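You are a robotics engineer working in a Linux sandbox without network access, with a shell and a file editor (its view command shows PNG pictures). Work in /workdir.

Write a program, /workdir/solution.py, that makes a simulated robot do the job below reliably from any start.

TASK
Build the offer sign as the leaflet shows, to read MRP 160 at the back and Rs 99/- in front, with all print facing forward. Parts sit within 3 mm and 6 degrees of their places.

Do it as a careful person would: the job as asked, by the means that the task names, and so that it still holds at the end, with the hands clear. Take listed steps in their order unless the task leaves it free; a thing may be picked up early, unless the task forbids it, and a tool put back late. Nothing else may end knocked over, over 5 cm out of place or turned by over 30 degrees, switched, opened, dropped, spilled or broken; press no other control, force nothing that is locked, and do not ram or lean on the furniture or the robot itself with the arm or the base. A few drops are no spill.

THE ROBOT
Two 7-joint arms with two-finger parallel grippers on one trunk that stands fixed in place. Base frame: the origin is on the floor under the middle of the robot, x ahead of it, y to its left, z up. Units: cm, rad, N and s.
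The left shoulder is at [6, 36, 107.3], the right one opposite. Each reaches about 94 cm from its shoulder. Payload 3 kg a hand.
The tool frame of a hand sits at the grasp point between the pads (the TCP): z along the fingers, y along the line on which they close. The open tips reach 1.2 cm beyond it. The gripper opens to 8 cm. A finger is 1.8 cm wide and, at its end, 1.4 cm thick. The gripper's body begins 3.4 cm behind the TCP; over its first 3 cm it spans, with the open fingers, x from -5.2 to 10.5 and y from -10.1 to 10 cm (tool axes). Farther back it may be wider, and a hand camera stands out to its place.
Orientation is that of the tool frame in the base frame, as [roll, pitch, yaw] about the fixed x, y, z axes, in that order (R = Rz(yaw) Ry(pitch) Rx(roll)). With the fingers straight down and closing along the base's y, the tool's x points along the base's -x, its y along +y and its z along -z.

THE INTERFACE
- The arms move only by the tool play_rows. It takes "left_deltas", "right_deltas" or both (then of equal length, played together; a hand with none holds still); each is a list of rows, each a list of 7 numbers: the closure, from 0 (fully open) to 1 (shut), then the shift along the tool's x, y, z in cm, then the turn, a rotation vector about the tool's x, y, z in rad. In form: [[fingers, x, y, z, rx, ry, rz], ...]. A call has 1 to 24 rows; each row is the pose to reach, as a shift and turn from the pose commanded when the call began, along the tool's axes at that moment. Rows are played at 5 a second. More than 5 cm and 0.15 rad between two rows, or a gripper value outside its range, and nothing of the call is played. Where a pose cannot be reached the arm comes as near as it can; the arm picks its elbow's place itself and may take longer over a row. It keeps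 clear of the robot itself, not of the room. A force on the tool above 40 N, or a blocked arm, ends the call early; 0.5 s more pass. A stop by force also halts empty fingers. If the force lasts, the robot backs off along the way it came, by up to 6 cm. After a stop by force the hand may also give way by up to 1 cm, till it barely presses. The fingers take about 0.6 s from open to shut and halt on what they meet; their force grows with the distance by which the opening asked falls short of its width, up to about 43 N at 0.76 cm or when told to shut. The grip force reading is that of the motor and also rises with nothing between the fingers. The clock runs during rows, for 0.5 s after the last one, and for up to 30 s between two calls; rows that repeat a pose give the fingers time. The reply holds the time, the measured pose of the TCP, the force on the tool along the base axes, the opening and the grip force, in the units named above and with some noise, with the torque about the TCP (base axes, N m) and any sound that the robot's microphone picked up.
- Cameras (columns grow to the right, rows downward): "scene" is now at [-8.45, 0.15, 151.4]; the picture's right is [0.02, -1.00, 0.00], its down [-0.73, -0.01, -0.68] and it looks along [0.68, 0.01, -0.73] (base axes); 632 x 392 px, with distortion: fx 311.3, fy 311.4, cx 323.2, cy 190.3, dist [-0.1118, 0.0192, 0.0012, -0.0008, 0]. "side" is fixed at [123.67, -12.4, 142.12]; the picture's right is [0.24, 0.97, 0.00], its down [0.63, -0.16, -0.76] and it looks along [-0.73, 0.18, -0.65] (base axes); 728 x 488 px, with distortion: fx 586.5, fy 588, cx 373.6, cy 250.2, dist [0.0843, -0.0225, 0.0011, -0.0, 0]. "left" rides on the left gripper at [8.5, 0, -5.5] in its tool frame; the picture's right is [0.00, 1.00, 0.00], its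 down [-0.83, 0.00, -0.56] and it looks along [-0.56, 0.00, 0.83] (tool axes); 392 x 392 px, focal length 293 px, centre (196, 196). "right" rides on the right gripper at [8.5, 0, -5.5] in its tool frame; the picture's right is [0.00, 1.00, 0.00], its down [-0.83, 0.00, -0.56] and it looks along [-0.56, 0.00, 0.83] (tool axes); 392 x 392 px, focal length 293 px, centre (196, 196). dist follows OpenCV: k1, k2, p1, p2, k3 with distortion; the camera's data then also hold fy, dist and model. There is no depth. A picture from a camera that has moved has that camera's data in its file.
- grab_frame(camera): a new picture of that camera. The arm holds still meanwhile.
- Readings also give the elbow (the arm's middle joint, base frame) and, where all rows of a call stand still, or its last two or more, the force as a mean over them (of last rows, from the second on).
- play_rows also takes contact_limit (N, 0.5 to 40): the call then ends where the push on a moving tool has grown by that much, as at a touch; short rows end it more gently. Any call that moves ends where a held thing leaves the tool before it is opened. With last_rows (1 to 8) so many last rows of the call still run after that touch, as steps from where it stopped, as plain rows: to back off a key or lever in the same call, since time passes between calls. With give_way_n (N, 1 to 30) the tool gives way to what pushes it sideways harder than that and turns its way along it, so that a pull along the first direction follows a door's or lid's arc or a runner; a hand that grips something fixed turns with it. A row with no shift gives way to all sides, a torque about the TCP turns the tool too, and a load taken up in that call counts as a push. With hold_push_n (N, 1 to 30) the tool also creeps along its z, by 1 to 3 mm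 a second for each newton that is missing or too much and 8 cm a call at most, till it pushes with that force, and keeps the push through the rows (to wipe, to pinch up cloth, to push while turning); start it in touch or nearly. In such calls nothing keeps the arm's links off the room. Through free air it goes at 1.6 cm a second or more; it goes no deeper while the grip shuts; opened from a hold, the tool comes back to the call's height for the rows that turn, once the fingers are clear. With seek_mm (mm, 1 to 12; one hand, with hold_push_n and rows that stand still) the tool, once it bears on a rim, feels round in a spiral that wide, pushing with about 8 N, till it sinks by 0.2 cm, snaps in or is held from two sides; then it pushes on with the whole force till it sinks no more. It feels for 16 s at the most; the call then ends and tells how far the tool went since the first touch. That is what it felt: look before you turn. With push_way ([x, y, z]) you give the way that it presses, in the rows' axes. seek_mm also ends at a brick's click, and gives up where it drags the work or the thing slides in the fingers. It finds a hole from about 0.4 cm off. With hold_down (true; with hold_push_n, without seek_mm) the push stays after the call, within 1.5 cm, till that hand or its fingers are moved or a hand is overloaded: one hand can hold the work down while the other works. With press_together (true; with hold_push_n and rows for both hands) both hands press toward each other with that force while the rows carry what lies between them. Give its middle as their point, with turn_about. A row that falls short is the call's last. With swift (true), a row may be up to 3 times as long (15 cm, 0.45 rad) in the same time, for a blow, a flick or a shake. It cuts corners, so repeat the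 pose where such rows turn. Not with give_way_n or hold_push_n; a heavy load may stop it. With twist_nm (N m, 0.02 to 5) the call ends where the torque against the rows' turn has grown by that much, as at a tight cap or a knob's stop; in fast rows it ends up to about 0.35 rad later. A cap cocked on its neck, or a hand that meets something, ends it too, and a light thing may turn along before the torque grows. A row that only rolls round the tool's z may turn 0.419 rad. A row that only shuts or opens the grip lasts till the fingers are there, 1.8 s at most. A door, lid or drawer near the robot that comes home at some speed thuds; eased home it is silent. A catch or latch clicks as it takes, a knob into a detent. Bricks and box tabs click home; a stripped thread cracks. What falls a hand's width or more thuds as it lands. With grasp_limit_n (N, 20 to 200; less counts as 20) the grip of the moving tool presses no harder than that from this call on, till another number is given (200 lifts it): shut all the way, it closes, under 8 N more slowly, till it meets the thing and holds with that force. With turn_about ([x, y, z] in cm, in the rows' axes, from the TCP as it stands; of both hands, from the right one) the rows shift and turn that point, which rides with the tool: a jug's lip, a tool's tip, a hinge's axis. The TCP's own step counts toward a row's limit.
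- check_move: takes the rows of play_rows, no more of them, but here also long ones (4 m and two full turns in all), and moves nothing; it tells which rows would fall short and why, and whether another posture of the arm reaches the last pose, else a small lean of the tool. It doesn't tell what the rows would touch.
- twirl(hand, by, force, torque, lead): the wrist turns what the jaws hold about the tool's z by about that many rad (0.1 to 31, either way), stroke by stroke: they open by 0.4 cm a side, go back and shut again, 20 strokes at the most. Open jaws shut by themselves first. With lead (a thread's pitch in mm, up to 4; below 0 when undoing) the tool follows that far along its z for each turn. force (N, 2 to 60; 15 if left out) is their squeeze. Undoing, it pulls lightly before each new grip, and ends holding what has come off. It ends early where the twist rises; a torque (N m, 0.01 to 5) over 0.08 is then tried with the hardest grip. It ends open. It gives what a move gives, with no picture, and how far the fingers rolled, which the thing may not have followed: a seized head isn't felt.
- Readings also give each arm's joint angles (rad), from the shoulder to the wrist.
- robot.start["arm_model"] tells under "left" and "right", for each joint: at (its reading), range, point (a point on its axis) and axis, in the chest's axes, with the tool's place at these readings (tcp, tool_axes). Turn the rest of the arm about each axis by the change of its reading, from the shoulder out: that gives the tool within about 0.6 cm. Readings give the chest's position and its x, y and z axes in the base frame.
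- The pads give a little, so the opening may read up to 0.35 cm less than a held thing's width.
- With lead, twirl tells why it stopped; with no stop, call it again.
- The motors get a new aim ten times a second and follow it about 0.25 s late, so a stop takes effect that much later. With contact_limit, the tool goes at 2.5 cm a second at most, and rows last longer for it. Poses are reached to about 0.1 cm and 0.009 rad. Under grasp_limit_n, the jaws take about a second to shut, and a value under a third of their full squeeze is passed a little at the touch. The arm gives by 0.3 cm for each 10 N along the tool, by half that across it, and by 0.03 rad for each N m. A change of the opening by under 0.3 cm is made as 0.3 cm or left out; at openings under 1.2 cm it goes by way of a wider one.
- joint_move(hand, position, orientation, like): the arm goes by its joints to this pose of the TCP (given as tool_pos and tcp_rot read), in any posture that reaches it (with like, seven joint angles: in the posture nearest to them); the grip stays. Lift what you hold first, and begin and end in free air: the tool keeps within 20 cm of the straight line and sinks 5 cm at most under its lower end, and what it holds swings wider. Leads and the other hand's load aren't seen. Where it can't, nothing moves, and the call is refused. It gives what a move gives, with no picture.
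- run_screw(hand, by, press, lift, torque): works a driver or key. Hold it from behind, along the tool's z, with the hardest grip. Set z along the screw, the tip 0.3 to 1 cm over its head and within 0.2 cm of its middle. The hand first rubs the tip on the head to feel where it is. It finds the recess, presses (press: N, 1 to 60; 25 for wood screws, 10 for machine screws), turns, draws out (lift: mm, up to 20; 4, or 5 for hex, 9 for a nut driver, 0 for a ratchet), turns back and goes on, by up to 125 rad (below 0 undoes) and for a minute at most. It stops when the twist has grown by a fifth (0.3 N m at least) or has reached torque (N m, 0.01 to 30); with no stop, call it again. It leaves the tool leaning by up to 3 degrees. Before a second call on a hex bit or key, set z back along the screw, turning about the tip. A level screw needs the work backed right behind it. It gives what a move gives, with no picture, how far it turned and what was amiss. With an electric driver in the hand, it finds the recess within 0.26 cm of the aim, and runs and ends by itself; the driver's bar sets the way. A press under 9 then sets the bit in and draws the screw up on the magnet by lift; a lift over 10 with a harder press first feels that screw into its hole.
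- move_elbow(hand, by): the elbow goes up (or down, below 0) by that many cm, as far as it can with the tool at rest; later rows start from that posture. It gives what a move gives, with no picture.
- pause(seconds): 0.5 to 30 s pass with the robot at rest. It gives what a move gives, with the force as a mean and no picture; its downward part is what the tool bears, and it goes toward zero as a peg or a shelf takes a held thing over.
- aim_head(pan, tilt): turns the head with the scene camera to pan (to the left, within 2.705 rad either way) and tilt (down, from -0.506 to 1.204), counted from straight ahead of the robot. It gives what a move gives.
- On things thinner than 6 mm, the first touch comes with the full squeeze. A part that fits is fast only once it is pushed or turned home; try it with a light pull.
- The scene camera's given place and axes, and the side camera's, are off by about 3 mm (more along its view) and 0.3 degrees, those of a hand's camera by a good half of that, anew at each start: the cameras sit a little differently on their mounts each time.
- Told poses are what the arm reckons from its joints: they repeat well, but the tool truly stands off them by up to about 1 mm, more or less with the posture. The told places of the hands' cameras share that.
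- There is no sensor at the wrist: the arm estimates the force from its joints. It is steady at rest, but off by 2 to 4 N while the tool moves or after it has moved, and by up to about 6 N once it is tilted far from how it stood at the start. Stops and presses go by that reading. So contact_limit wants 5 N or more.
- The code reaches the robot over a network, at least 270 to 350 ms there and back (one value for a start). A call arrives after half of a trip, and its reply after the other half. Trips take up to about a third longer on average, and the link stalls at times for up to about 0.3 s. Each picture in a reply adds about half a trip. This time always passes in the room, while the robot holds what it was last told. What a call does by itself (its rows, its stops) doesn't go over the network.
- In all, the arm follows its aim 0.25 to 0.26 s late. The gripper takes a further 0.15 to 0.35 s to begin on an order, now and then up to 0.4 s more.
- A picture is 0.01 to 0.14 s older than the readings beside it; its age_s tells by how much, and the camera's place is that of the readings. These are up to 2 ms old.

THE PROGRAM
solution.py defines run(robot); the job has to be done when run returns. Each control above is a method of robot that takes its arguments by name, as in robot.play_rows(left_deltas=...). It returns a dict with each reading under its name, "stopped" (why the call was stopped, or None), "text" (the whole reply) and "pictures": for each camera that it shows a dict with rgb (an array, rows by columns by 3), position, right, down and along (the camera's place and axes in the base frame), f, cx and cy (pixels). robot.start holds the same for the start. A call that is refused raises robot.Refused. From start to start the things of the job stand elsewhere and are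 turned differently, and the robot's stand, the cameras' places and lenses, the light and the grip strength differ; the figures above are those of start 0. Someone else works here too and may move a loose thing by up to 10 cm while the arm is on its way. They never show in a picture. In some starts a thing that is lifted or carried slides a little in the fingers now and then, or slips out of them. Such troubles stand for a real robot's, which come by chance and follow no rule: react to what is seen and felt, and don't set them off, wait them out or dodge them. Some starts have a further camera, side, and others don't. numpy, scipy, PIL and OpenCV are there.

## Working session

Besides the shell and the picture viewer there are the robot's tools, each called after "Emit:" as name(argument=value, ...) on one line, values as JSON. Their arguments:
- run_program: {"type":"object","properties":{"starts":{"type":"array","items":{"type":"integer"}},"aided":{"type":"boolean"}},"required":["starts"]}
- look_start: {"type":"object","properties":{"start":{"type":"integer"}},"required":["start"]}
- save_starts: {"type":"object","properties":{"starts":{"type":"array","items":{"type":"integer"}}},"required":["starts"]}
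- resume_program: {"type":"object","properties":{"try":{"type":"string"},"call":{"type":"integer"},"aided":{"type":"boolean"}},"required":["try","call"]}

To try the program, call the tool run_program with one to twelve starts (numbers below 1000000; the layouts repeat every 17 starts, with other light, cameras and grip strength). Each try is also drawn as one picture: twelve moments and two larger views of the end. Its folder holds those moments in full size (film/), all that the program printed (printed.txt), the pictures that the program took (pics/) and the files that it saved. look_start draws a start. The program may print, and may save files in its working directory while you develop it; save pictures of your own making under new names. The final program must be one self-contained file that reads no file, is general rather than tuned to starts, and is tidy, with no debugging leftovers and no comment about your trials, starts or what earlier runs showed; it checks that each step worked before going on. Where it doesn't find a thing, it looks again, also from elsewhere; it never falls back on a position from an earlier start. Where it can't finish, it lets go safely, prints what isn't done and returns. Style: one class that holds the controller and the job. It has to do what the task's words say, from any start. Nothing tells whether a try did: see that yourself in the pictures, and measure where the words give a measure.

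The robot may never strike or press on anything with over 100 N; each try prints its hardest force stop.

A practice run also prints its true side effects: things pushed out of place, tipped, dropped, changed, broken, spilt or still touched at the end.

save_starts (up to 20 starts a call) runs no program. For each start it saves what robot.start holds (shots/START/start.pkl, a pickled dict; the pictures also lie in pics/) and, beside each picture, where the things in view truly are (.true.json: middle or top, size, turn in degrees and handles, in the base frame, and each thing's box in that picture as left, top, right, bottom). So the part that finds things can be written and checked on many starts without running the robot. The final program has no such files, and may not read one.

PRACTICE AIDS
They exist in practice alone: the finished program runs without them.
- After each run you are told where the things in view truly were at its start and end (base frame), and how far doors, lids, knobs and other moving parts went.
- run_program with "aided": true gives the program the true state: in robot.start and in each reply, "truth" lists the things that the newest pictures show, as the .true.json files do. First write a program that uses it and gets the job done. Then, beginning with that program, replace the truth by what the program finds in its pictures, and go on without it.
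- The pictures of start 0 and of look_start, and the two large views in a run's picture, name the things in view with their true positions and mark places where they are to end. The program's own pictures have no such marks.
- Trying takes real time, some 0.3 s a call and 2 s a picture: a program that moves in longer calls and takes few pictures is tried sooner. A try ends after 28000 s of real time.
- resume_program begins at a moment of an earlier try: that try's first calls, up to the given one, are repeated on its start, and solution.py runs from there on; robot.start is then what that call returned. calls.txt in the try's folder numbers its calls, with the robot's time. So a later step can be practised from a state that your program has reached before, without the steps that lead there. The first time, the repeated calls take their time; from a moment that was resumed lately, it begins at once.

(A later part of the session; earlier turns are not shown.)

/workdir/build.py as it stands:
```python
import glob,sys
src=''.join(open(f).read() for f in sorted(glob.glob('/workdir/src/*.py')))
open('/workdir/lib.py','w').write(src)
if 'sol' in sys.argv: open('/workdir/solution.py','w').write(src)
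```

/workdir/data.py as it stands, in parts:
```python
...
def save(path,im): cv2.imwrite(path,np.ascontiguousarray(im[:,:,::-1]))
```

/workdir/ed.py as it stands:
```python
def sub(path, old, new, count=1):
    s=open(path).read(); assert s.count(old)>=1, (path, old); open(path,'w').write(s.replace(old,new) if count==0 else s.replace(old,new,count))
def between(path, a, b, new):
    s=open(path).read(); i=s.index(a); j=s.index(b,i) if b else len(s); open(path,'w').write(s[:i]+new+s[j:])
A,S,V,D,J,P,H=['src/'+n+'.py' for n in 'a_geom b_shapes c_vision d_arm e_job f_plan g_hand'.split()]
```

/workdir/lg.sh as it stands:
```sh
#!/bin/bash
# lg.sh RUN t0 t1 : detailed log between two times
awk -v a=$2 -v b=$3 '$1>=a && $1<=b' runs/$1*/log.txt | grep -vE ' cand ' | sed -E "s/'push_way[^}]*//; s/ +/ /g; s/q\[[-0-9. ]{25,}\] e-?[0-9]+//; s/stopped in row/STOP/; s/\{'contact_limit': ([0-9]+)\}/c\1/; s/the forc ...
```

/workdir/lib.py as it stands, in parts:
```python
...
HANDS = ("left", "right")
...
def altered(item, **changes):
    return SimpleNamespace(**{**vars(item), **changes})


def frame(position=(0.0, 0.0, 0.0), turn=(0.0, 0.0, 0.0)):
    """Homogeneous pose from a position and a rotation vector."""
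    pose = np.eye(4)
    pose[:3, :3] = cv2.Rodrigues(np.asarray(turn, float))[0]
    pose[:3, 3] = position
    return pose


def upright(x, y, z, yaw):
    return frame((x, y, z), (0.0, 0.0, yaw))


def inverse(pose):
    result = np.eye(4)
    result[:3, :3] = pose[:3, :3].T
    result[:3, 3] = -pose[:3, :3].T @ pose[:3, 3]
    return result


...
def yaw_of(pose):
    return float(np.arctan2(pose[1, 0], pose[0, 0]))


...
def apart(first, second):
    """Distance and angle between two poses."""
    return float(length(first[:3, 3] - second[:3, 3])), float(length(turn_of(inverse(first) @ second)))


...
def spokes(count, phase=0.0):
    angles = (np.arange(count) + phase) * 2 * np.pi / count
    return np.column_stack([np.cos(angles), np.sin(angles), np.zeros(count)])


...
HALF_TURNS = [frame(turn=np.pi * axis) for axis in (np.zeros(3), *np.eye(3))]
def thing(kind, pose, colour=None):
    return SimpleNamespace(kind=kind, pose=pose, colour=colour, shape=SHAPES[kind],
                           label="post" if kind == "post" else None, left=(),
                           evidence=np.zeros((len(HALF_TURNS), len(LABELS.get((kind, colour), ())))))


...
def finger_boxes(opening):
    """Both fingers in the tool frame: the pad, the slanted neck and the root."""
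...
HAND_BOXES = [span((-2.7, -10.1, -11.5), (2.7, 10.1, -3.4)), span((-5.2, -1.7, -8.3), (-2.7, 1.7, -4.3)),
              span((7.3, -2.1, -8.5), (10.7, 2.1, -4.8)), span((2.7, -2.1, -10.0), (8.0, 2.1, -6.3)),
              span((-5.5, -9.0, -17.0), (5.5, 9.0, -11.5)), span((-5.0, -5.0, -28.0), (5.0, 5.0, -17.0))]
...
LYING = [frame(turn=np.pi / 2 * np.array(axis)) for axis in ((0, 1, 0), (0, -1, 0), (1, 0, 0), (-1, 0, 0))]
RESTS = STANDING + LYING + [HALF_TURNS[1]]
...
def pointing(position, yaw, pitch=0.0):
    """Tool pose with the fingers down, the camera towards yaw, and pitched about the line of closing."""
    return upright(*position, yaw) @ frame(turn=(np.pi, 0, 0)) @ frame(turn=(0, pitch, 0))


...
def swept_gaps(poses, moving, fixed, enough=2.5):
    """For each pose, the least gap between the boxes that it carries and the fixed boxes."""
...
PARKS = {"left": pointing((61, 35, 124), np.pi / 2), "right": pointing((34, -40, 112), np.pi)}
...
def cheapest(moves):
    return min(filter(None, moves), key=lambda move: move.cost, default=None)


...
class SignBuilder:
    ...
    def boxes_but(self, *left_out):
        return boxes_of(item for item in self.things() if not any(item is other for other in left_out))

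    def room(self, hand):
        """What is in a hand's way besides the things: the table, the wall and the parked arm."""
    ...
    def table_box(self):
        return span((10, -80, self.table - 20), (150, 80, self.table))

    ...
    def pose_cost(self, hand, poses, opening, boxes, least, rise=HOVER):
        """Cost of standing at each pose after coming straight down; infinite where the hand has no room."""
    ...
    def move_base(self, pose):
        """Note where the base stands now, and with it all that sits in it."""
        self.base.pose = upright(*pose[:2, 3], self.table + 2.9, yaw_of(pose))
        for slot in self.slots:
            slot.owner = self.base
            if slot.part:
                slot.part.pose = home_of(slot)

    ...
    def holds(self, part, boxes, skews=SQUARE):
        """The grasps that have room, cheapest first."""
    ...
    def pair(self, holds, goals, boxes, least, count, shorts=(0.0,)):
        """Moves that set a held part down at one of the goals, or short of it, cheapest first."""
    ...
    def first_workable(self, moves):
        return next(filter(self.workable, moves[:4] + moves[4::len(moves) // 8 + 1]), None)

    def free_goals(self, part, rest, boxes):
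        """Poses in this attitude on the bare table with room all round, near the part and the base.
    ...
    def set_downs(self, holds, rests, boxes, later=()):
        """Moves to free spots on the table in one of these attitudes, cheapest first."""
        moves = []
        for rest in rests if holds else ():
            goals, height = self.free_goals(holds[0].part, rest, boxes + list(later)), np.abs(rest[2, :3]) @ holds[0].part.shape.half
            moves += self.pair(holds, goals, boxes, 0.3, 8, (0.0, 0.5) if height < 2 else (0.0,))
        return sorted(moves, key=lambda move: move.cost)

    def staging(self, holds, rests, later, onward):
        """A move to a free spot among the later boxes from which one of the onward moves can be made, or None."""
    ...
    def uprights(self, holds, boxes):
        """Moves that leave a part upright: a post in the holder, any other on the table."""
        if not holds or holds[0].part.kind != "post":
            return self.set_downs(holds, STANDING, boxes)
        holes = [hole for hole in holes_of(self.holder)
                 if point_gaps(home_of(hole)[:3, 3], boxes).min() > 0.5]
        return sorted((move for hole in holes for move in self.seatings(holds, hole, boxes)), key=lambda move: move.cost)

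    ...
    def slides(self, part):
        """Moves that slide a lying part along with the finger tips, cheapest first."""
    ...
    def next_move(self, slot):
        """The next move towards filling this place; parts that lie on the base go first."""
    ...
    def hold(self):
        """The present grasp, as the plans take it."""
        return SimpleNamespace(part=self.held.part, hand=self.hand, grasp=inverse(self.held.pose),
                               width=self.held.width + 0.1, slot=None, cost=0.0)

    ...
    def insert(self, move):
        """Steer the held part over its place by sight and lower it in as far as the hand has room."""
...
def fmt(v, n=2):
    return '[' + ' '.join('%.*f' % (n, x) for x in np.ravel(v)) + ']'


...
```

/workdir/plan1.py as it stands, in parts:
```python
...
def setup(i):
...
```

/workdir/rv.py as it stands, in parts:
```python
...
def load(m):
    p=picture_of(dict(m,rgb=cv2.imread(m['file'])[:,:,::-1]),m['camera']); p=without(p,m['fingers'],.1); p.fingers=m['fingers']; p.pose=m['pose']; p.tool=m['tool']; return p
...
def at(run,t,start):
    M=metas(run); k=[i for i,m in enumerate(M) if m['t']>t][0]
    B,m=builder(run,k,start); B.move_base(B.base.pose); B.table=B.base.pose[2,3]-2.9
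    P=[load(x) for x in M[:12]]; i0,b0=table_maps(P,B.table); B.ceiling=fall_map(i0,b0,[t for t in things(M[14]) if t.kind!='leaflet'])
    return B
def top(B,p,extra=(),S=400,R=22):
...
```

```bash
cd /workdir && cat mc.py && ./lg.sh 031_start114 452 560 170 | head -70
```

```text
# mc.py KIND n seed: random fallen poses near the carry paths; which can be held / brought on
from plan1 import *
import lib
kind,n,seed=sys.argv[1],int(sys.argv[2]),int(sys.argv[3]); deep=len(sys.argv)>4
rng=np.random.default_rng(seed); cache={}; tot={}
import copy,os
FAILED=[]
def case():
    while True:
        i=int(rng.integers(17))
        if i not in cache: cache[i]=setup(i)
        B=copy.copy(cache[i]); B.parts=[altered(p) for p in B.parts]; B.slots=[altered(s) for s in B.slots]
        k=int(rng.integers(8)) if kind=='block' else 8+int(rng.integers(2)) if kind=='post' else 10
        for s in B.slots[:k]:
            p=[p for p in B.loose() if p.label==s.label][0]; p.pose=home_of(s); s.part=p
        s=B.slots[k]; p=[p for p in B.loose() if p.label==s.label][0]
        for _ in range(20):
            xy=p.pose[:2,3]+rng.random()*(home_of(s)[:2,3]-p.pose[:2,3])+rng.normal(size=2)*3
            rest=LYING[0] if kind=='post' else RESTS[rng.choice(eval(os.environ.get('R','[3,4,3,4,3,4,1,2,5]')))] if kind=='block' else RESTS[rng.choice([3,4])]
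            T=upright(*xy,74+np.abs(rest[2,:3])@p.shape.half,rng.random()*6.28)@rest
            if gap_between(boxes_of([altered(p,pose=T)]),B.boxes_but(p))>0.02 and map_value(B.inside,T[:3,3])>1.5: p.pose=T; return i,B,s,p
if __name__=='__main__':
  for _ in range(n):
    i,B,s,p=case(); t=time.time()
    if deep:
        r=''; twin=[q for q in B.loose() if q is not p and q.label==p.label]
        if twin: s.part=twin[0]; twin[0].pose=home_of(s); s=[x for x in B.slots if not x.part][0]
        lab=p.label; p.label=lab if kind!='block' or p.pose[2,1]<.5 else None; r='r%d:'%[k for k in range(6) if RESTS[k] is rest_of(p.pose)][0]
        try:
            for _ in range(10):
                if s.part: break
                m=B.next_move(s); m.part.left+=(m.part.pose,)*int(not m.slot and m.part.pose[2,2]<.9); r+=' '+desc(m,m.slot is s)+('' if m.slot is s else 'H' if m.slot else 'r%d'%[k for k in range(6) if RESTS[k] is rest_of(m.goal)][0]); m.part.pose=m.goal; p.label=lab if p.label or p.pose[2,1]<.5 else None; B.hand=m.hand; B.aims[m.hand]=shifted(m.goal@(m.approach if m.grasp is None else m.grasp),HOVER*UP)
                if m.slot is s: s.part=m.part
        except RuntimeError as e: r+=' FAIL'
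        tot[bool(s.part)]=tot.get(bool(s.part),0)+1
        if not s.part: FAILED.append((i,[(t.kind,t.colour,t.label,t.pose) for t in B.things()],p.pose)); pickle.dump(FAILED,open('failed_%s%d.pkl'%(kind,seed),'wb'))
        print(i,'ok ' if s.part else 'BAD',r,'t%.0f'%(time.time()-t),flush=True)
    else:
        r='square' if B.holds(p,B.boxes_but(p)) else 'skew' if B.holds(p,B.boxes_but(p),SKEWED) else 'none'
        tot[r]=tot.get(r,0)+1
  print(kind,tot)
 452.9 l 7 [71.55 9.95 102.18] o8.00 g0 F[-1 1 1]  
 452.9 pic 60
 452.9 confirm BLEACH q[0.96] moved [-0.01 0.01 0.01][0.0 0.0 0.0] err [0.01 -0.02 0.05] yaw 0.5 tilt 0.2/0
 452.9 confirm Rs q[0.95] moved [-0.02 -0.01 -0.00][0.0 0.0 0.2] err [-0.06 0.02 0.02] yaw 0.3 tilt 0.0/0
 452.9 confirm 1 q[0.91] moved [0.01 0.01 0.01][0.0 0.0 -0.2] err [0.02 0.06 0.06] yaw 0.0 tilt 0.0/0
 452.9 confirm 8 q[0.96] moved [-0.02 0.00 0.00][-0.0 0.0 -0.1] err [-0.04 -0.04 0.05] yaw -0.2 tilt 0.0/0
 452.9 confirm 0 q[0.96] moved [0.02 -0.01 0.01][0.0 0.0 1.7] err [-0.03 -0.07 0.05] yaw 1.7 tilt 0.0/0
 452.9 confirm 9 q[0.93] moved [-0.02 -0.01 0.00][0.0 -0.0 -0.1] err [-0.05 0.02 0.03] yaw -0.8 tilt 0.0/0
 452.9 confirm 5 q[0.92] moved [-0.01 -0.00 0.00][0.0 -0.0 -0.1] err [-0.05 -0.02 0.03] yaw -0.0 tilt 0.1/0
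 452.9 confirm /- q[0.95] moved [0.01 0.00 0.00][0.0 0.0 0.0] err [-0.00 -0.03 0.02] yaw -0.9 tilt 0.0/0
 452.9 confirm 9 q[0.94] moved [-0.02 0.00 0.01][0.0 -0.0 0.7] err [-0.01 -0.06 0.04] yaw -0.3 tilt 0.0/0
 452.9 confirm post q[0.81] moved [0.01 0.01 0.01][0.0 0.0 -0.0] err [0.00 0.09 0.09] yaw 0.4 tilt 0.0/0
 452.9 confirm post q[0.87] moved [-0.01 0.01 0.01][-0.0 -0.0 0.0] err [-0.00 0.08 0.09] yaw 6.0 tilt 0.0/0
 452.9 confirm 6 q[0.91] moved [0.06 0.03 0.00][0.0 -0.0 0.0] err [-0.05 -0.04 0.01] yaw 0.4 tilt 0.1/0
 452.9 confirm q[0.07] moved [0.00 0.01 -0.00][-0.0 -0.0 0.3] err [-7.63 6.39 0.03] yaw 146.3 tilt 90.0/90
 452.9 confirm q[0.96] moved [0.00 0.01 0.01][-0.0 -0.0 0.0] err [-0.01 0.07 0.04] yaw -179.8 tilt 0.1/0
 452.9 SURVEY table 74.01 left[0.01 0.02 0.11][0.0 0.0 0.0] right[-0.02 -0.09 -0.12][0.3 0.1 -0.1]
 452.9 base None [53.6 -7.5 76.9] err [-0.08 0.01 0.01] yaw 0.2 tilt 0.0/0
 452.9 leaflet None [49.7 33.9 87.4] err [-0.32 0.47 0.09] yaw -0.3 tilt 0.3/0
 452.9 holder None [69.1 13.5 75.5] err [-0.01 0.07 0.04] yaw -179.8 tilt 0.1/0
 452.9 header green BLEACH [35.7 10.0 77.2] err [0.01 -0.02 0.05] yaw 0.5 tilt 0.2/0
 452.9 block green Rs [42.7 -0.2 76.3] err [-0.06 0.02 0.02] yaw 0.3 tilt 0.0/0
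 452.9 block white 1 [53.3 7.1 76.4] err [0.02 0.06 0.06] yaw 0.0 tilt 0.0/0
 452.9 block white 8 [38.2 -3.5 76.3] err [-0.04 -0.04 0.05] yaw -0.2 tilt 0.0/0
 452.9 block white 0 [31.5 -17.1 76.4] err [-0.03 -0.07 0.05] yaw 1.7 tilt 0.0/0
 452.9 block yellow 9 [76.3 -4.7 76.3] err [-0.05 0.02 0.03] yaw -0.8 tilt 0.0/0
 452.9 block yellow 5 [67.5 3.5 76.3] err [-0.05 -0.02 0.03] yaw -0.0 tilt 0.1/0
 452.9 block yellow /- [74.6 -13.8 76.3] err [-0.00 -0.03 0.02] yaw -0.9 tilt 0.0/0
 452.9 block yellow 9 [32.2 -12.7 76.3] err [-0.01 -0.06 0.04] yaw -0.3 tilt 0.0/0
 452.9 post grey post [66.7 13.4 79.4] err [0.00 0.09 0.09] yaw 0.4 tilt 0.0/0
 452.9 post grey post [71.5 13.6 79.4] err [-0.00 0.08 0.09] yaw 6.0 tilt 0.0/0
 452.9 block white 6 [70.4 -10.4 76.3] err [-0.05 -0.04 0.01] yaw 0.4 tilt 0.1/0
 452.9 block red None [58.2 8.7 75.0] err [-0.03 -0.02 0.05] yaw 0.4 tilt 90.0/90
 452.9 ODD block red None [58.2 8.7 75.0] up[0.00 1.00 -0.00] err [-0.03 -0.02 0.05] 
 452.9 MOVE None left to table [78.0 6.0 74.9] w2.8/2.8 cost 2.9 lean 0->0
 472.3 l 5 [58.11 8.77 85.90] o4.20 g0 F[-1 1 1]  
 474.8 l 1 c10 [58.16 8.72 81.85] o4.20 g0 F[-1 1 1]  
 474.8 pic 61
 474.8 base q[0.78] moved [-0.01 0.02 -0.00][-0.0 0.0 -0.0] err [-0.09 0.03 0.01] yaw 0.2 tilt 0.0/0
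 474.8 confirm q[1.00] moved [0.07 0.06 0.00][-0.0 0.0 -0.6] err [0.04 0.05 0.05] yaw -0.2 tilt 90.0/90
 477.8 l 5 c8 [58.16 8.75 77.85] o4.20 g0 F[-1 1 0]  
 477.8 pic 62
 477.8 confirm q[1.00] moved [0.02 0.01 -0.03][-0.0 0.0 0.0] err [0.06 0.06 0.03] yaw -0.2 tilt 90.0/90
 480.1 l 3 c8 [58.26 8.78 75.79] o4.20 g0 F[-1 1 2]  
 480.1 pic 63
 480.1 confirm q[1.00] moved [0.01 0.00 0.00][-0.0 -0.0 -0.1] err [0.07 0.06 0.03] yaw -0.3 tilt 90.0/90
 483.0 l 3 [58.26 8.78 75.82] o2.71 g34 F[-1 1 2]  
 484.3 l 2 [58.22 8.77 77.03] o2.71 g34 F[-1 1 1]  
 484.3 pic 64
 484.3 hold q[0.94] moved [0.01 0.05 0.02][0.1 -0.1 0.2] err [0.08 0.13 0.11] yaw -0.0 tilt 89.9/90
 488.0 l 10 [66.43 7.66 86.12] o2.71 g34 F[-1 1 1]  
 490.9 l 10 [77.94 6.13 86.18] o2.71 g34 F[-0 2 1]  
 495.0 l 3 c10 [77.94 6.11 77.94] o2.71 g34 F[-0 1 0]  
 495.0 pic 65
 495.0 hold q[0.88 0.99 8.00] moved [0.01 0.04 -0.27][1.7 -0.5 -0.0] err [0.07 -0.03 0.12] yaw 0.2 tilt 91.9/90
 497.1 l 1 c10 [77.98 6.09 77.02] o2.71 g34 F[-0 1 0]  
 499.2 l 5 c7 [78.05 6.06 76.18] o2.71 g34 F[-1 1 2]  STOP 5 (left hand): touch
 500.9 l 3 [78.05 6.06 76.19] o4.10 g0 F[-1 1 1]  
 503.0 l 6 [78.02 6.10 82.21] o4.10 g0 F[-1 1 1]  
 503.0 pic 66
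 503.0 confirm q[0.96] moved [0.02 -0.07 0.00][0.0 -0.0 0.0] err [0.02 0.03 0.01] yaw 0.2 tilt 90.0/90
 506.7 l 9 [78.11 6.11 86.12] o8.00 g0 F[-1 2 0]  
 509.1 l 8 [78.28 6.31 86.20] o8.00 g0 F[-0 1 1]  
 511.6 l 8 [78.40 6.34 86.21] o8.00 g0 F[-0 1 1]  
 513.8 l 1 c10 [78.39 6.40 82.77] o8.00 g0 F[-1 1 2]  
 513.8 pic 67
 516.1 l 0 elbow [78.40 6.39 82.79] o8.00 g0 F[-1 1 2]  
 518.8 l 9 [78.23 6.20 86.78] o8.00 g0 F[-0 1 -0]  
 521.6 l 9 [78.06 6.00 86.80] o8.00 g0 F[-1 1 1]  
 524.0 l 8 [77.94 5.76 86.73] o8.00 g0 F[-2 1 0]  
```

```bash
cd /workdir && cat plan1.py; ./lg.sh 031_start114 1013 1165 170 | grep -v ' pic' | head -70
```

```text
from data import *
import time,sys
LAB={'one':'1','six':'6','zero':'0','eight':'8','nine':'9','five':'5','stroke':'/-','red':'MRP','green':'Rs','header':'BLEACH','sign post':'post'}
def setup(i):
    st=pickle.load(open(f'shots/{i}/start.pkl','rb')); B=SignBuilder(SimpleNamespace(start=st)); B.table=74.0; B.hand='right'
    B.inside,B.bare=table_maps(views(i)[:9],74.0)
    for t in Ws[i]:
        n=t['name']
        if n=='sign base': B.base=thing('base',tpose(t))
        elif 'leaflet' in n: B.leaflet=thing('leaflet',tpose(t))
        elif 'holder' in n: B.holder=thing('holder',tpose(t))
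        elif [k for k in LAB if k in n]:
            kind='block' if 'block' in n else n.split()[1]; p=thing(kind,tpose(t),{'post':'grey','header':'green'}.get(kind,n.split()[0])); p.label=[v for k,v in LAB.items() if k in n][0]; B.parts.append(p)
    B.move_base(B.base.pose); B.ceiling=fall_map(B.inside,B.bare,[t for t in B.things() if t is not B.leaflet])
    return B
def desc(m,slot):
    T=m.part.pose@m.approach
    if m.grasp is None: return 'SLIDE%.0f/c%.1f'%(apart(m.goal,m.part.pose)[0],m.cost)
    return '%s%s:%s%d/w%.1f/c%.1f'%('' if slot else '*',m.part.label or m.part.kind,m.hand[0],round(np.degrees(np.arccos(min(1,-T[2,2])))),m.room,m.cost)
def simulate(B):
    s=''
    def do(m,slot):
        nonlocal s
        if m.grasp is None: s+=' '+desc(m,slot)+m.part.label; m.part.pose=m.goal; return
        s+=' '+desc(m,slot); h=m.hand; B.state=dict(B.state); B.state[h+'_opening']=m.width+1; B.closure[h]=1-(m.width+1)/8
        a=shifted(m.part.pose@m.approach,HOVER*UP); b=shifted(m.goal@m.grasp,((slot.depth if slot else 0)+2.5)*UP)
        if B.route(h,B.last if h==B.hand else PARKS[h],a,m.room+.5) is None: s+='[NOWAY1]'
        B.held=SimpleNamespace(part=m.part,pose=inverse(m.grasp),width=m.width)
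        if B.route(h,m.part.pose@m.grasp,b,m.width,B.held) is None: s+='[NOWAY2]'
        B.held=None; m.part.pose=m.goal; B.hand=h; B.aims[h]=B.last=shifted(m.goal@m.grasp,HOVER*UP)
        if B.route(h,B.last,PARKS[h],m.width+1) is None: s+='[NOPARK]'
        if slot: slot.part=m.part
    B.aims['right']=B.last=PARKS['right']
    for _ in range(6):
        m=B.early_move()
        if not m: break
        s+=' EARLY'; do(m,None)
    for slot in B.slots:
        for _ in range(4):
            if slot.part: break
            try: m=B.next_move(slot); do(m,m.slot)
            except RuntimeError as e:
                s+=' FAIL(%s)'%slot.label; p=[p for p in B.loose() if p.label==slot.label][0]; p.pose=B.base.pose@slot.pose; slot.part=p
    return s
if __name__=='__main__':
    for i in map(int,sys.argv[1:]):
        B=setup(i); t0=time.time(); print(i,simulate(B),'t%.0f'%(time.time()-t0),flush=True)
1013.8 l 1 c10 [48.50 -11.69 82.90] o8.00 g0 F[-0 1 2]  
1013.8 MOVE None left to table [48.0 -12.0 74.9] w2.8/2.8 cost 2.8 lean 0->0
1023.4 l 8 [48.36 -11.83 85.81] o4.20 g0 F[-1 2 1]  
1026.0 l 7 [48.10 -11.98 85.84] o4.20 g0 F[-2 1 1]  
1028.2 l 7 [47.97 -12.07 85.78] o4.20 g0 F[-1 2 1]  
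1030.7 l 1 c10 [48.00 -12.02 81.78] o4.20 g0 F[-1 2 1]  
1030.7 base q[0.95] moved [0.16 0.12 0.04][-0.0 0.0 0.1] err [0.14 0.12 0.05] yaw 0.3 tilt 0.0/0
1030.7 confirm q[0.98] moved [0.09 0.11 0.00][0.0 -0.0 -0.4] err [0.07 0.06 0.01] yaw 0.2 tilt 90.0/90
1033.7 l 4 c8 [48.02 -11.90 77.84] o4.20 g0 F[-1 1 2]  
1033.7 confirm q[0.93] moved [0.01 0.00 0.01][-0.0 -0.0 0.0] err [0.08 0.06 0.02] yaw 0.2 tilt 90.0/90
1036.1 l 2 c8 [48.10 -11.93 75.74] o4.20 g0 F[-1 2 1]  
1036.1 confirm q[0.92] moved [-0.01 -0.01 0.02][-0.0 -0.0 -0.1] err [0.07 0.05 0.04] yaw 0.0 tilt 90.0/90
1038.6 l 3 [48.11 -11.93 75.77] o2.71 g34 F[-1 2 1]  
1039.8 l 2 [48.03 -11.91 77.11] o2.71 g34 F[-1 1 0]  
1039.8 hold q[0.92] moved [0.02 0.04 0.03][0.1 -0.3 0.1] err [0.07 0.12 0.02] yaw 0.4 tilt 89.6/90
1041.9 l 0 elbow [48.12 -11.92 77.12] o2.71 g34 F[-2 2 -0]  
1044.5 l 9 [48.11 -11.93 79.13] o2.71 g34 F[-1 2 1]  
1047.2 l 9 [47.99 -11.95 79.05] o2.71 g34 F[-1 2 2]  
1049.7 l 8 [48.00 -11.92 79.09] o2.71 g34 F[-0 1 1]  
1051.0 l 1 c10 [47.97 -12.02 77.95] o2.71 g35 F[-1 1 2]  
1051.0 hold q[0.95] moved [-0.01 0.00 -0.02][0.0 -0.1 0.0] err [-0.13 -0.04 0.01] yaw -0.0 tilt 90.2/91
1053.1 l 2 c10 [47.94 -12.00 76.75] o2.71 g34 F[-2 2 2]  
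1055.0 l 5 c7 [48.06 -12.04 75.77] o2.71 g35 F[-0 3 5]  
1057.2 l 3 [48.06 -12.05 75.77] o4.10 g0 F[-1 2 -0]  
1059.3 l 6 [47.94 -11.94 81.47] o4.10 g0 F[-0 2 1]  
1059.3 confirm q[1.00] moved [0.08 -0.06 -0.00][0.0 -0.0 0.2] err [-0.02 -0.06 0.01] yaw 0.4 tilt 90.0/90
1061.8 l 0 elbow [47.95 -11.95 81.47] o4.10 g0 F[-2 3 1]  
1064.6 l 9 [47.94 -12.02 86.32] o8.00 g0 F[-1 1 1]  
1067.0 l 8 [47.85 -12.11 86.40] o8.00 g0 F[-2 2 0]  
1069.5 l 8 [47.83 -12.07 86.30] o8.00 g0 F[-0 1 1]  
1072.1 l 8 [47.67 -12.13 86.34] o8.00 g0 F[-1 0 1]  
1075.6 l 2 c10 [47.70 -12.07 80.35] o8.00 g0 F[-1 -0 1]  
1079.8 l 11 [47.68 -12.16 86.33] o8.00 g0 F[-1 1 1]  
1083.0 l 11 [47.65 -12.09 86.33] o8.00 g0 F[-1 2 1]  
1085.8 l 10 [47.64 -12.12 86.37] o8.00 g0 F[-1 3 0]  
1089.2 l 2 c10 [47.63 -12.08 80.32] o8.00 g0 F[-2 3 3]  
1089.2 base q[1.00] moved [0.07 0.02 0.00][-0.0 0.0 0.1] err [0.05 0.01 0.01] yaw 0.3 tilt 0.0/0
1093.1 l 10 [47.74 -12.18 86.33] o8.00 g0 F[-1 3 2]  
1096.0 l 10 [47.78 -12.23 86.38] o8.00 g0 F[-0 3 -0]  
1099.3 l 2 c10 [47.70 -12.23 80.38] o8.00 g0 F[-2 2 1]  
1099.3 MOVE None left to table [48.0 -12.0 74.9] w2.8/2.8 cost 2.8 lean 0->0
1111.6 l 8 [47.91 -12.16 86.38] o4.20 g0 F[-0 2 0]  
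1113.9 l 7 [48.06 -12.11 86.29] o4.20 g0 F[-1 2 1]  
1116.4 l 7 [48.28 -12.01 86.41] o4.20 g0 F[-2 2 1]  
1119.0 l 2 c10 [48.20 -12.03 81.83] o4.20 g0 F[-1 2 1]  
1119.0 confirm q[1.00] moved [-0.13 -0.03 -0.00][0.0 -0.0 0.1] err [0.01 -0.04 0.01] yaw 0.5 tilt 90.0/90
1122.1 l 5 c8 [48.13 -12.02 77.74] o4.20 g0 F[-1 2 1]  
1122.1 confirm q[0.94] moved [-0.03 0.01 0.01][0.0 0.0 0.3] err [-0.02 -0.03 0.02] yaw 0.8 tilt 90.0/90
1124.4 l 2 c8 [48.09 -11.97 75.77] o4.20 g0 F[-1 2 1]  
1124.4 confirm q[1.00] moved [0.00 0.00 0.01][0.0 0.0 -0.1] err [-0.02 -0.03 0.03] yaw 0.8 tilt 90.0/90
1126.9 l 3 [48.07 -11.99 75.78] o2.71 g34 F[-1 2 1]  
1128.2 l 2 [48.10 -11.97 77.13] o2.71 g33 F[-2 2 1]  
1128.2 hold q[0.95] moved [-0.04 -0.04 0.00][-0.1 0.0 -0.2] err [-0.05 -0.01 0.04] yaw 0.6 tilt 89.9/90
1130.2 l 2 [47.95 -11.99 79.15] o2.71 g34 F[-1 1 -0]  
1131.6 l 1 c10 [47.96 -11.99 77.96] o2.71 g34 F[-1 2 1]  
1131.6 hold q[0.92] moved [-0.00 -0.00 -0.00][0.0 -0.0 -0.0] err [-0.12 -0.02 0.03] yaw 0.3 tilt 89.9/90
1133.6 l 2 c10 [48.08 -11.98 76.79] o2.71 g33 F[-1 2 1]  
1135.8 l 5 c7 [48.08 -11.97 75.80] o2.71 g34 F[-2 1 2]  STOP 5 (left hand): touch
1137.5 l 3 [48.09 -11.96 75.80] o4.10 g0 F[-2 1 1]  
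1139.5 l 6 [48.01 -11.94 81.76] o4.10 g0 F[-1 2 1]  
1139.5 confirm q[1.00] moved [0.12 -0.02 -0.00][0.0 -0.0 -0.3] err [-0.08 -0.02 0.01] yaw -0.0 tilt 90.0/90
1142.6 l 5 [47.80 -12.10 85.85] o8.00 g0 F[-1 1 1]  
1144.6 l 1 c10 [47.80 -12.09 82.87] o8.00 g0 F[-0 1 0]  
1147.2 l 0 elbow [47.83 -12.05 82.83] o8.00 g0 F[-1 1 1]  
1149.7 l 8 [47.87 -12.12 86.80] o8.00 g0 F[-1 1 -0]  
1152.2 l 1 c10 [47.92 -12.16 82.85] o8.00 g0 F[-1 1 -0]  
1155.8 l 8 [47.86 -12.01 86.81] o8.00 g0 F[-0 1 1]  
1158.1 l 7 [47.66 -11.90 86.79] o8.00 g0 F[-2 1 1]  
1160.6 l 1 c10 [47.77 -11.86 82.87] o8.00 g0 F[-2 1 1]  
1160.6 MOVE None left to table [75.0 3.0 74.9] w2.8/2.8 cost 2.8 lean 0->0
```

```bash
cd /workdir && cat rv.py | head -30; cat > dbg1.py <<'EOF'
from plan1 import *
M=pickle.load(open(glob.glob('runs/031_start114/meta.pkl')[0],'rb'))
B=setup(114%17)
m=M[61]
B.parts=[]
for k,c,l,p in m['things']:
    t=thing(k,p,c); t.label=l
    if k=='base': B.base=t
    elif k=='leaflet': B.leaflet=t
    elif k=='holder': B.holder=t
    else: B.parts.append(t)
B.move_base(B.base.pose)
p=[p for p in B.parts if p.colour=='red'][0]
boxes=B.boxes_but(p); holds=B.holds(p,boxes); print(len(holds))
t=time.time()
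print('uprights',len(B.uprights(holds,boxes)),time.time()-t)
for r,rest in enumerate(LYING):
    t=time.time()
    sd=B.set_downs(holds,[rest],boxes,boxes); print(r,'set_downs',len(sd),len({id(m.goal) for m in sd}),time.time()-t)
    if sd:
        tried=[]
        for move in sd:
            if len(tried)>=24: break
            if sum(apart(move.goal, goal)[1] < 0.1 for goal in tried) >= 2 or any(goal is move.goal for goal in tried): continue
            tried.append(move.goal)
            hs=B.holds(altered(p,pose=move.goal),boxes)
            up=B.uprights(hs,boxes)
            lean=sorted({round(np.degrees(np.arccos(min(1,-(move.goal@h.approach)[2,2])))) for h in hs})
            print(fmt(move.goal[:3,3],0),round(np.degrees(yaw_of(move.goal@inverse(rest)))),len(hs),lean,len(up),up and '%.1f'%up[0].cost)
print(len(B.free_goals(p,np.eye(4),boxes)), {tuple(g[:2,3].round()) for g in B.free_goals(p,np.eye(4),boxes)})
EOF
python build.py && python dbg1.py
```

```text
# rv.py RUN idx... : view pictures of a run with the model overlaid ; load(run,i)
from data import *
import sys,glob,os
def metas(run):
    d=glob.glob('runs/%s*'%run)[0]; M=pickle.load(open(d+'/meta.pkl','rb'))
    fs=sorted((f for f in glob.glob(d+'/pics/*.png') if not os.path.basename(f).startswith('000')),key=lambda f:int(os.path.basename(f).split('_')[0]))[-len(M):]
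    for m,f in zip(M,fs): m['file']=f
    for h in HANDS:
        S=[m for m in M if m['camera']==h and 'told' not in m]
        if S and os.environ.get('FIX'):
            off=np.mean([carry(x['tool'],CAMERA_PLACE)-x['position'] for x in S],0)
            for m in S: m['tool']=shifted(picture_of(dict(m,rgb=np.zeros((8,8,3))),h).pose,off)@inverse(CAMERA_MOUNT); m['pose']=shifted(m['pose'],off)
    return M
def load(m):
    p=picture_of(dict(m,rgb=cv2.imread(m['file'])[:,:,::-1]),m['camera']); p=without(p,m['fingers'],.1); p.fingers=m['fingers']; p.pose=m['pose']; p.tool=m['tool']; return p
def things(m):
    out=[]
    for k,c,l,T in m['things']:
        t=thing(k,T,c); t.label=l; out.append(t)
    if m['held']: out.append(thing(m['held'][0],m['tool']@m['held'][2],m['held'][1]))
    return out
if __name__=='__main__':
    M=metas(sys.argv[1]); ims=[]
    for a in sys.argv[2:]:
        m=M[int(a.rstrip('n'))]; ims.append(cv2.resize(draw(load(m),[] if a.endswith('n') else [t for t in things(m) if t.kind!='leaflet'],2),(520,520),interpolation=cv2.INTER_AREA))
    n=min(3,len(ims)) if len(ims)!=4 else 2
    while len(ims)%n: ims.append(ims[0]*0)
    save('v/a.png',np.vstack([np.hstack(ims[i:i+n]) for i in range(0,len(ims),n)]))
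def builder(run,k,start):
    M=metas(run); m=M[k]; st=pickle.load(open(f'shots/{start%17}/start.pkl','rb')); B=SignBuilder(SimpleNamespace(start=st)); B.state=dict(st); B.table=74.0Traceback (most recent call last):
  File "/workdir/dbg1.py", line 2, in <module>
    M=pickle.load(open(glob.glob('runs/031_start114/meta.pkl')[0],'rb'))
                       ^^^^
NameError: name 'glob' is not defined. Did you forget to import 'glob'?
```

```bash
cd /workdir && sed -i '1a import glob' dbg1.py && sed -n 30,50p rv.py && python dbg1.py
```

```text
    M=metas(run); m=M[k]; st=pickle.load(open(f'shots/{start%17}/start.pkl','rb')); B=SignBuilder(SimpleNamespace(start=st)); B.state=dict(st); B.table=74.0
    B.inside,B.bare=table_maps([load(x) for x in M[:12]],74.0)
    for kd,c,l,T in m['things']:
        t=thing(kd,T,c); t.label=l
        if kd in('base','leaflet','holder'): setattr(B,kd,t)
        else: B.parts.append(t)
    for s in B.slots:
        for p in B.parts:
            if length((B.base.pose@s.pose)[:3,3]-p.pose[:3,3])<.4: s.part=p
    B.hand=m['camera']; B.aims[B.hand]=m['tool']
    return B,m
def at(run,t,start):
    M=metas(run); k=[i for i,m in enumerate(M) if m['t']>t][0]
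    B,m=builder(run,k,start); B.move_base(B.base.pose); B.table=B.base.pose[2,3]-2.9
    P=[load(x) for x in M[:12]]; i0,b0=table_maps(P,B.table); B.ceiling=fall_map(i0,b0,[t for t in things(M[14]) if t.kind!='leaflet'])
    return B
def top(B,p,extra=(),S=400,R=22):
    im=np.full((S,S,3),235,np.uint8); c=p.pose[:2,3]
    def px(P): return np.round((np.asarray(P)[...,:2]-c)*(1,-1)*S/(2*R)+S/2).astype(np.int32)
    for t in [B.leaflet]+[t for t in B.things() if t is not B.leaflet]:
        for T,h in boxes_of([t])[::-1]:
26
uprights 0 0.01635456085205078
0 set_downs 0 0 0.01906561851501465
1 set_downs 0 0 0.025936126708984375
2 set_downs 1766 157 2.190498113632202
[60 9 75] 103 28 [0, 10, 20] 0 []
[57 15 75] 133 57 [0, 10, 20, 30] 0 []
[54 15 75] 133 65 [0, 10, 20, 30] 0 []
[45 15 75] -107 60 [0, 10, 20, 30, 40, 50] 0 []
[57 15 75] -47 57 [0, 10, 20, 30] 0 []
[51 15 75] 163 63 [0, 10, 20, 30, 40] 0 []
[54 15 75] 163 40 [0, 10, 20, 30] 0 []
[54 15 75] -47 65 [0, 10, 20, 30] 0 []
[48 15 75] -137 47 [0, 10, 20, 30] 0 []
[51 15 75] -167 43 [0, 10, 20, 30, 40] 0 []
[51 15 75] -137 63 [0, 10, 20, 30, 40] 0 []
[54 15 75] -167 38 [0, 10, 20, 30] 0 []
[45 15 75] -77 24 [0, 10, 20] 0 []
[48 15 75] -107 60 [0, 10, 20, 30, 40] 0 []
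[48 15 75] -77 31 [0, 10, 20, 30, 40] 0 []
[57 15 75] 43 33 [0, 10, 20] 0 []
[48 15 75] 103 31 [0, 10, 20, 30, 40] 0 []
[54 15 75] 43 51 [0, 10, 20] 0 []
[45 12 75] 73 20 [0, 10, 20] 0 []
[48 15 75] 73 60 [0, 10, 20, 30, 40] 0 []
[78 6 75] -17 26 [0, 10, 20] 0 []
[75 6 75] -17 19 [0, 10, 20] 0 []
[78 6 75] 13 14 [0, 10, 20] 0 []
[78 21 75] 13 23 [0, 10, 20] 0 []
3 set_downs 0 0 0.02375197410583496
306 {(np.float64(48.0), np.float64(15.0)), (np.float64(48.0), np.float64(9.0)), (np.float64(45.0), np.float64(6.0)), (np.float64(78.0), np.float64(6.0)), (np.float64(45.0), np.float64(9.0)), (np.float64(78.0), np.float64(3.0)), (np.float64(54.0), np.float64(18.0)), (np.float64(54.0), np.float64(15.0)), (np.float64(45.0), np.float64(12.0)), (np.float64(45.0), np.float64(15.0)), (np.float64(78.0), np.float64(21.0)), (np.float64(60.0), np.float64(9.0)), (np.float64(60.0), np.float64(15.0)), (np.float64(78.0), np.float64(24.0)), (np.float64(60.0), np.float64(12.0)), (np.float64(51.0), np.float64(15.0)), (np.float64(51.0), np.float64(18.0)), (np.float64(42.0), np.float64(-12.0)), (np.float64(42.0), np.float64(-9.0)), (np.float64(75.0), np.float64(6.0)), (np.float64(75.0), np.float64(3.0)), (np.float64(57.0), np.float64(12.0)), (np.float64(57.0), np.float64(18.0)), (np.float64(57.0), np.float64(15.0)), (np.float64(48.0), np.float64(12.0)), (np.float64(48.0), np.float64(18.0))}
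```

```bash
cd /workdir && cat > dbg2.py <<'EOF'
from rv import *
import time
B=at('031_start114',460,114); B.hand='left'; B.aims['left']=PARKS['left']
p=[p for p in B.parts if p.colour=='red'][0]
boxes=B.boxes_but(p); holds=B.holds(p,boxes); print(len(holds))
rest=LYING[2]
sd=B.set_downs(holds,[rest],boxes,boxes); tried=[]; t=time.time()
for move in sd:
    if any(goal is move.goal for goal in tried): continue
    tried.append(move.goal)
    hs=B.holds(altered(p,pose=move.goal),boxes)
    up=B.uprights(hs,boxes)
    if up: print(len(tried),fmt(move.goal[:3,3],0),round(np.degrees(yaw_of(move.goal@inverse(rest)))),'c%.1f'%move.cost,len(hs),len(up),up and '%.1f'%up[0].cost, up[0].hand,fmt(up[0].goal[:3,3],0))
print(len(tried),time.time()-t)
save('v/a.png',top(B,p,S=600,R=36))
EOF
python dbg2.py
```

```text
26
155 20.26093029975891
```

```bash
cd /workdir && cat > dbg2.py <<'EOF'
from rv import *
import time
B=at('031_start114',460,114); B.hand='left'; B.aims['left']=PARKS['left']
p=[p for p in B.parts if p.colour=='red'][0]
boxes=B.boxes_but(p); holds=B.holds(p,boxes); print(len(holds))
rest=LYING[2]
sd=B.set_downs(holds,[rest],boxes,boxes); tried=[]; t=time.time()
G=B.free_goals(p,np.eye(4),boxes); print(len(G),sorted({tuple(int(v) for v in g[:2,3].round()) for g in G}))
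for move in sd:
    if any(goal is move.goal for goal in tried): continue
    tried.append(move.goal)
    hs=B.holds(altered(p,pose=move.goal),boxes)
    if not hs: continue
    poses=G[0]@np.array([h.grasp for h in hs])
    gaps=swept_gaps(poses,HAND_BOXES+finger_boxes(2.8),[B.table_box()])
    ok=(gaps>.3)&(np.abs(poses[:,2,1])<.4)
    if ok.any():
        print(fmt(move.goal[:3,3],0),round(np.degrees(yaw_of(move.goal@inverse(rest)))),[(h.hand[0],round(np.degrees(np.arccos(-q[2,2]))),'up' if q[2,0]>0 else 'dn') for h,q,o in zip(hs,poses,ok) if o][:5])
for hand in HANDS:
  for pitch in (-60,-50,40,30):
    n=0
    ps=np.array([pointing((*g[:2,3],77.7),yaw_of(g),np.radians(pitch)) for g in G])
    c=B.pose_cost(hand,ps,3.25,boxes,.3)
    print(hand,pitch,'cam','up' if ps[0][2,0]>0 else 'dn',np.isfinite(c).sum())
save('v/a.png',top(B,p,S=600,R=36))
EOF
python dbg2.py | cut -c1-220
```

```text
26
302 [(42, -12), (45, 6), (45, 9), (45, 12), (45, 15), (48, 9), (48, 12), (48, 15), (48, 18), (51, 15), (51, 18), (54, 15), (54, 18), (57, 12), (57, 15), (57, 18), (60, 9), (60, 12), (60, 15), (69, -3), (75, 3), (75, 6), 
[48 15 75] 73 [('l', 60, 'up'), ('r', 60, 'up')]
[45 15 75] 73 [('l', 60, 'up'), ('r', 60, 'up')]
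[48 9 75] 163 [('l', 60, 'up'), ('r', 60, 'up')]
[84 24 75] -17 [('l', 60, 'up')]
[51 18 75] 43 [('r', 60, 'up'), ('l', 60, 'up')]
[48 12 75] 133 [('l', 60, 'up'), ('r', 60, 'up')]
left -60 cam dn 0
left -50 cam dn 0
left 40 cam up 26
left 30 cam up 72
right -60 cam dn 0
right -50 cam dn 0
right 40 cam up 24
right 30 cam up 65
```

View /workdir/v/a.png

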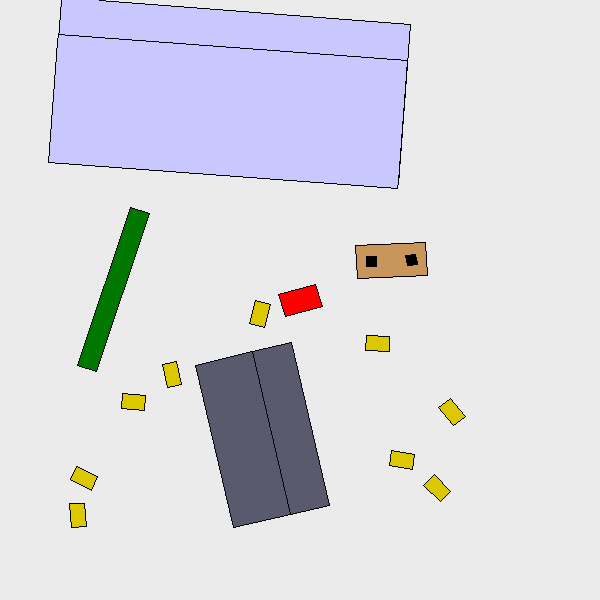

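```bash
cd /workdir && nproc && sed -i "s/k=int(rng.integers(8)) if kind=='block'/k=int(rng.integers(int(os.environ.get('K',8)))) if kind=='block'/" mc.py && for s in 1 2 3 4; do (OMP_NUM_THREADS=1 OPENBLAS_NUM_THREADS=1 K=3 R='[3]' timeout 560 python mc.py block 15 $s d > /tmp/mcA$s.txt 2>&1 &) ; done; sleep 400; cat /tmp/mcA?.txt | awk '{print $1,$2,NF-4,$NF}' | tr '\n' ';'
```

```text
2
8 ok 3 t17;7 ok 3 t12;4 ok 2 t1;7 ok 3 t11;16 ok 4 t24;16 ok 3 t17;7 ok 3 t12;8 ok 3 t16;1 ok 3 t10;2 ok 3 t13;4 ok 3 t20;0 ok 3 t9;12 ok 3 t11;10 ok 3 t8;15 ok 2 t1;block {True: -1 15};14 ok 3 t9;13 ok 3 t15;5 ok 3 t8;3 ok 3 t8;16 ok 3 t11;8 ok 3 t12;8 BAD 10 t112;2 ok 3 t8;9 ok 3 t7;10 ok 3 t9;4 ok 3 t8;11 ok 3 t10;1 ok 3 t8;1 ok 3 t6;8 ok 3 t5;block {True: 1 1};13 ok 3 t11;4 ok 3 t10;4 ok 3 t9;6 ok 3 t11;15 ok 3 t7;5 ok 3 t11;12 ok 4 t22;8 ok 3 t16;11 ok 4 t18;8 ok 3 t17;2 ok 3 t9;12 ok 3 t8;7 ok 3 t18;7 ok 3 t15;4 ok 3 t10;block {True: -1 15};12 ok 8 t99;4 ok 2 t2;3 ok 3 t13;6 ok 3 t18;15 ok 3 t8;16 ok 3 t11;9 ok 2 t2;12 ok 3 t10;5 ok 3 t12;5 ok 3 t10;8 ok 3 t8;1 ok 3 t7;9 ok 3 t6;4 ok 3 t8;2 ok 3 t7;block {True: -1 15};
```

```bash
cd /workdir && cat > dbg3.py <<'EOF'
from rv import *
import time
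B=at('031_start114',460,114); B.hand='left'; B.aims['left']=PARKS['left']
p=[p for p in B.parts if p.colour=='red'][0]
boxes=B.boxes_but(p); holds=B.holds(p,boxes); print(len(holds))
TILTED=[frame(turn=0.17*a) for a in spokes(4)]
t=time.time()
m=B.staging(holds,[LYING[2]],boxes,lambda some,later:B.set_downs(some,TILTED,later))
print(m and (m.cost,fmt(m.goal[:3,3])),time.time()-t)
if m:
    p.pose=m.goal; hs=B.holds(p,boxes); ms=B.set_downs(hs,TILTED,boxes); m=B.first_workable(ms); print(len(ms),m.cost,fmt(m.goal[:3,3]),[np.degrees(np.arccos(-(q@m.grasp)[2,2])) for q in (p.pose,m.goal)])
EOF
python dbg3.py; grep -h -E 'BAD|t99' /tmp/mcA?.txt | cut -c1-400
```

```text
26
None 5.040876865386963
8 BAD r3: *block:l0/w7.0/c7.1r3 *block:l0/w2.8/c2.8r3 *block:l0/w2.8/c3.0r3 *block:l0/w2.8/c3.6r3 *block:l0/w2.8/c4.0r3 *block:l0/w2.8/c4.0r3 *block:l0/w2.8/c4.0r3 *block:l0/w2.8/c4.0r3 *block:l0/w2.8/c4.0r3 *block:l0/w2.8/c4.0r3 t112
12 ok  r3: *block:r0/w2.8/c2.8r3 *block:r0/w2.8/c2.8r3 *block:r0/w2.8/c2.8r3 *block:r0/w2.8/c2.8r3 *block:r0/w2.8/c2.8r3 *block:r0/w2.8/c20.6r3 *block:r30/w2.8/c15.8r0 6:r0/w1.8/c1.3 t99
```

```bash
cd /workdir && cat > dbg3.py <<'EOF'
from rv import *
import time,lib
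B=at('031_start114',460,114); B.hand='left'; B.aims['left']=PARKS['left']
p=[p for p in B.parts if p.colour=='red'][0]
boxes=B.boxes_but(p); holds=B.holds(p,boxes); print(len(holds))
def tops(holds,boxes):
    goals=[B.base.pose@upright(x,3.7,5.2,yaw) for x in (-3,0,3) for yaw in np.radians(range(0,360,30))]
    return B.pair(holds,goals,boxes,.3,8) if holds else []
t=time.time()
m=B.staging(holds,[LYING[2]],boxes,tops)
print(m and (m.cost,fmt(m.goal[:3,3])),time.time()-t)
if m:
    p.pose=m.goal; hs=B.holds(p,boxes); ms=tops(hs,boxes); m=B.first_workable(ms); print(len(ms),m.cost,fmt(m.goal[:3,3]),[np.degrees(np.arccos(-(q@m.grasp)[2,2])) for q in (p.pose,m.goal)])
    p.label='MRP'
    for flip in (0,2):
        p.pose=m.goal@HALF_TURNS[flip]; r=''
        for _ in range(6):
            n=B.next_move(B.slots[0]); r+=' %s c%.1f %s'%(n.hand,n.cost,fmt(n.goal[:3,3],0)); p.pose=n.goal
            if n.slot: break
        print(flip,r)
EOF
python dbg3.py
```

```text
26
(np.float64(23.796027902804912), '[57.00 15.00 74.90]') 4.939180374145508
23 18.67912318662349 [50.70 -11.26 82.10] [np.float64(19.999999999999993), np.float64(70.0)]
0  left c1.1 [55 -14 81]
2  right c14.4 [57 12 75] right c16.0 [55 -14 81]
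```

```bash
cd /workdir && cat > /tmp/e2.py <<'EOF'
import sys; sys.path.insert(0,'/workdir')
from ed import *
between(P,'    def aside(self, holds):','    def slides(self, part):','''    def perches(self, holds, boxes):
        """Moves that stand a lying block on the back of the base, where a leaning hand has more room."""
        lying = [hold for hold in holds if hold.part.kind == "block" and abs(hold.part.pose[2, 2]) < 0.5]
        goals = [self.base.pose @ upright(x, 3.7, 5.2, yaw) for x in (-3, 0, 3) for yaw in np.radians(range(0, 360, 30))]
        return self.pair(lying, goals, boxes, 0.3, 8)

    def aside(self, holds):
        """A move that sets a part down in the open: upright, or else so that the next move gets it nearer to that."""
        if not holds:
            return None
        part = holds[0].part
        boxes = self.boxes_but(part)
        lying, inverted = (LYING[:2], []) if part.kind == "post" else (LYING, RESTS[-1:])
        for onward in (self.uprights, self.perches):
            move = (self.first_workable(onward(holds, boxes))
                    or cheapest(self.staging(holds, [rest], boxes, onward) for rest in lying))
            if move:
                return move
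        return (self.first_workable(self.set_downs(holds, lying, boxes))
                or self.staging(holds, inverted, boxes, lambda some, later: self.set_downs(some, lying, later))
                or self.first_workable(self.set_downs(holds, inverted, boxes)))

''')
EOF
python /tmp/e2.py && python build.py && for s in 2 4; do (OMP_NUM_THREADS=1 OPENBLAS_NUM_THREADS=1 K=3 R='[3]' timeout 560 python mc.py block 7 $s d > /tmp/mcA$s.txt 2>&1 &) ; done; sleep 100;  cat /tmp/mcA[24].txt | cut -c1-200
```

```text
14 ok  r3: *block:r0/w4.6/c22.4r3 *block:r30/w2.8/c16.7r0 MRP:r0/w1.8/c0.7 t5
13 ok  r3: *block:l10/w6.5/c27.0r3 *block:r30/w2.8/c16.2r0 6:r0/w1.8/c0.7 t8
5 ok  r3: *block:r0/w2.8/c22.8r3 *block:r30/w2.8/c16.4r0 1:r0/w1.8/c0.7 t4
3 ok  r3: *block:r0/w4.6/c21.8r3 *block:r30/w2.8/c15.8r0 1:l0/w1.8/c1.1 t4
16 ok  r3: *block:r0/w2.8/c20.9r3 *block:r30/w2.8/c15.8r0 MRP:r10/w1.8/c2.3 t5
8 ok  r3: *block:r0/w2.8/c20.8r3 *block:r30/w2.8/c15.8r0 6:r0/w1.8/c0.7 t6
8 ok  r3: *block:l0/w7.0/c26.8r3 *block:l0/w2.8/c21.9r3 *block:l30/w2.8/c15.8r0 6:l0/w1.8/c1.7 t17
block {True: 7}
12 ok  r3: *block:l10/w2.8/c20.2r0 6:r10/w1.8/c4.2 t6
4 ok  r3: *block:r30/w2.8/c16.9r0 1:r0/w1.8/c1.2 t1
3 ok  r3: *block:r0/w2.8/c22.6r3 *block:l30/w2.8/c17.2r0 1:l0/w1.8/c0.7 t7
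6 ok  r3: *block:r0/w4.6/c22.5r3 *block:r30/w2.8/c15.8r0 6:r0/w1.8/c0.8 t10
15 ok  r3: *block:r20/w4.6/c25.5r3 *block:r30/w2.8/c16.7r0 6:r20/w1.8/c3.8 t4
16 ok  r3: *block:r0/w2.8/c21.8r3 *block:r30/w2.8/c15.8r0 MRP:r10/w1.8/c2.3 t6
9 ok  r3: *block:r30/w2.8/c16.1r0 MRP:r0/w1.8/c0.7 t1
block {True: 7}
```

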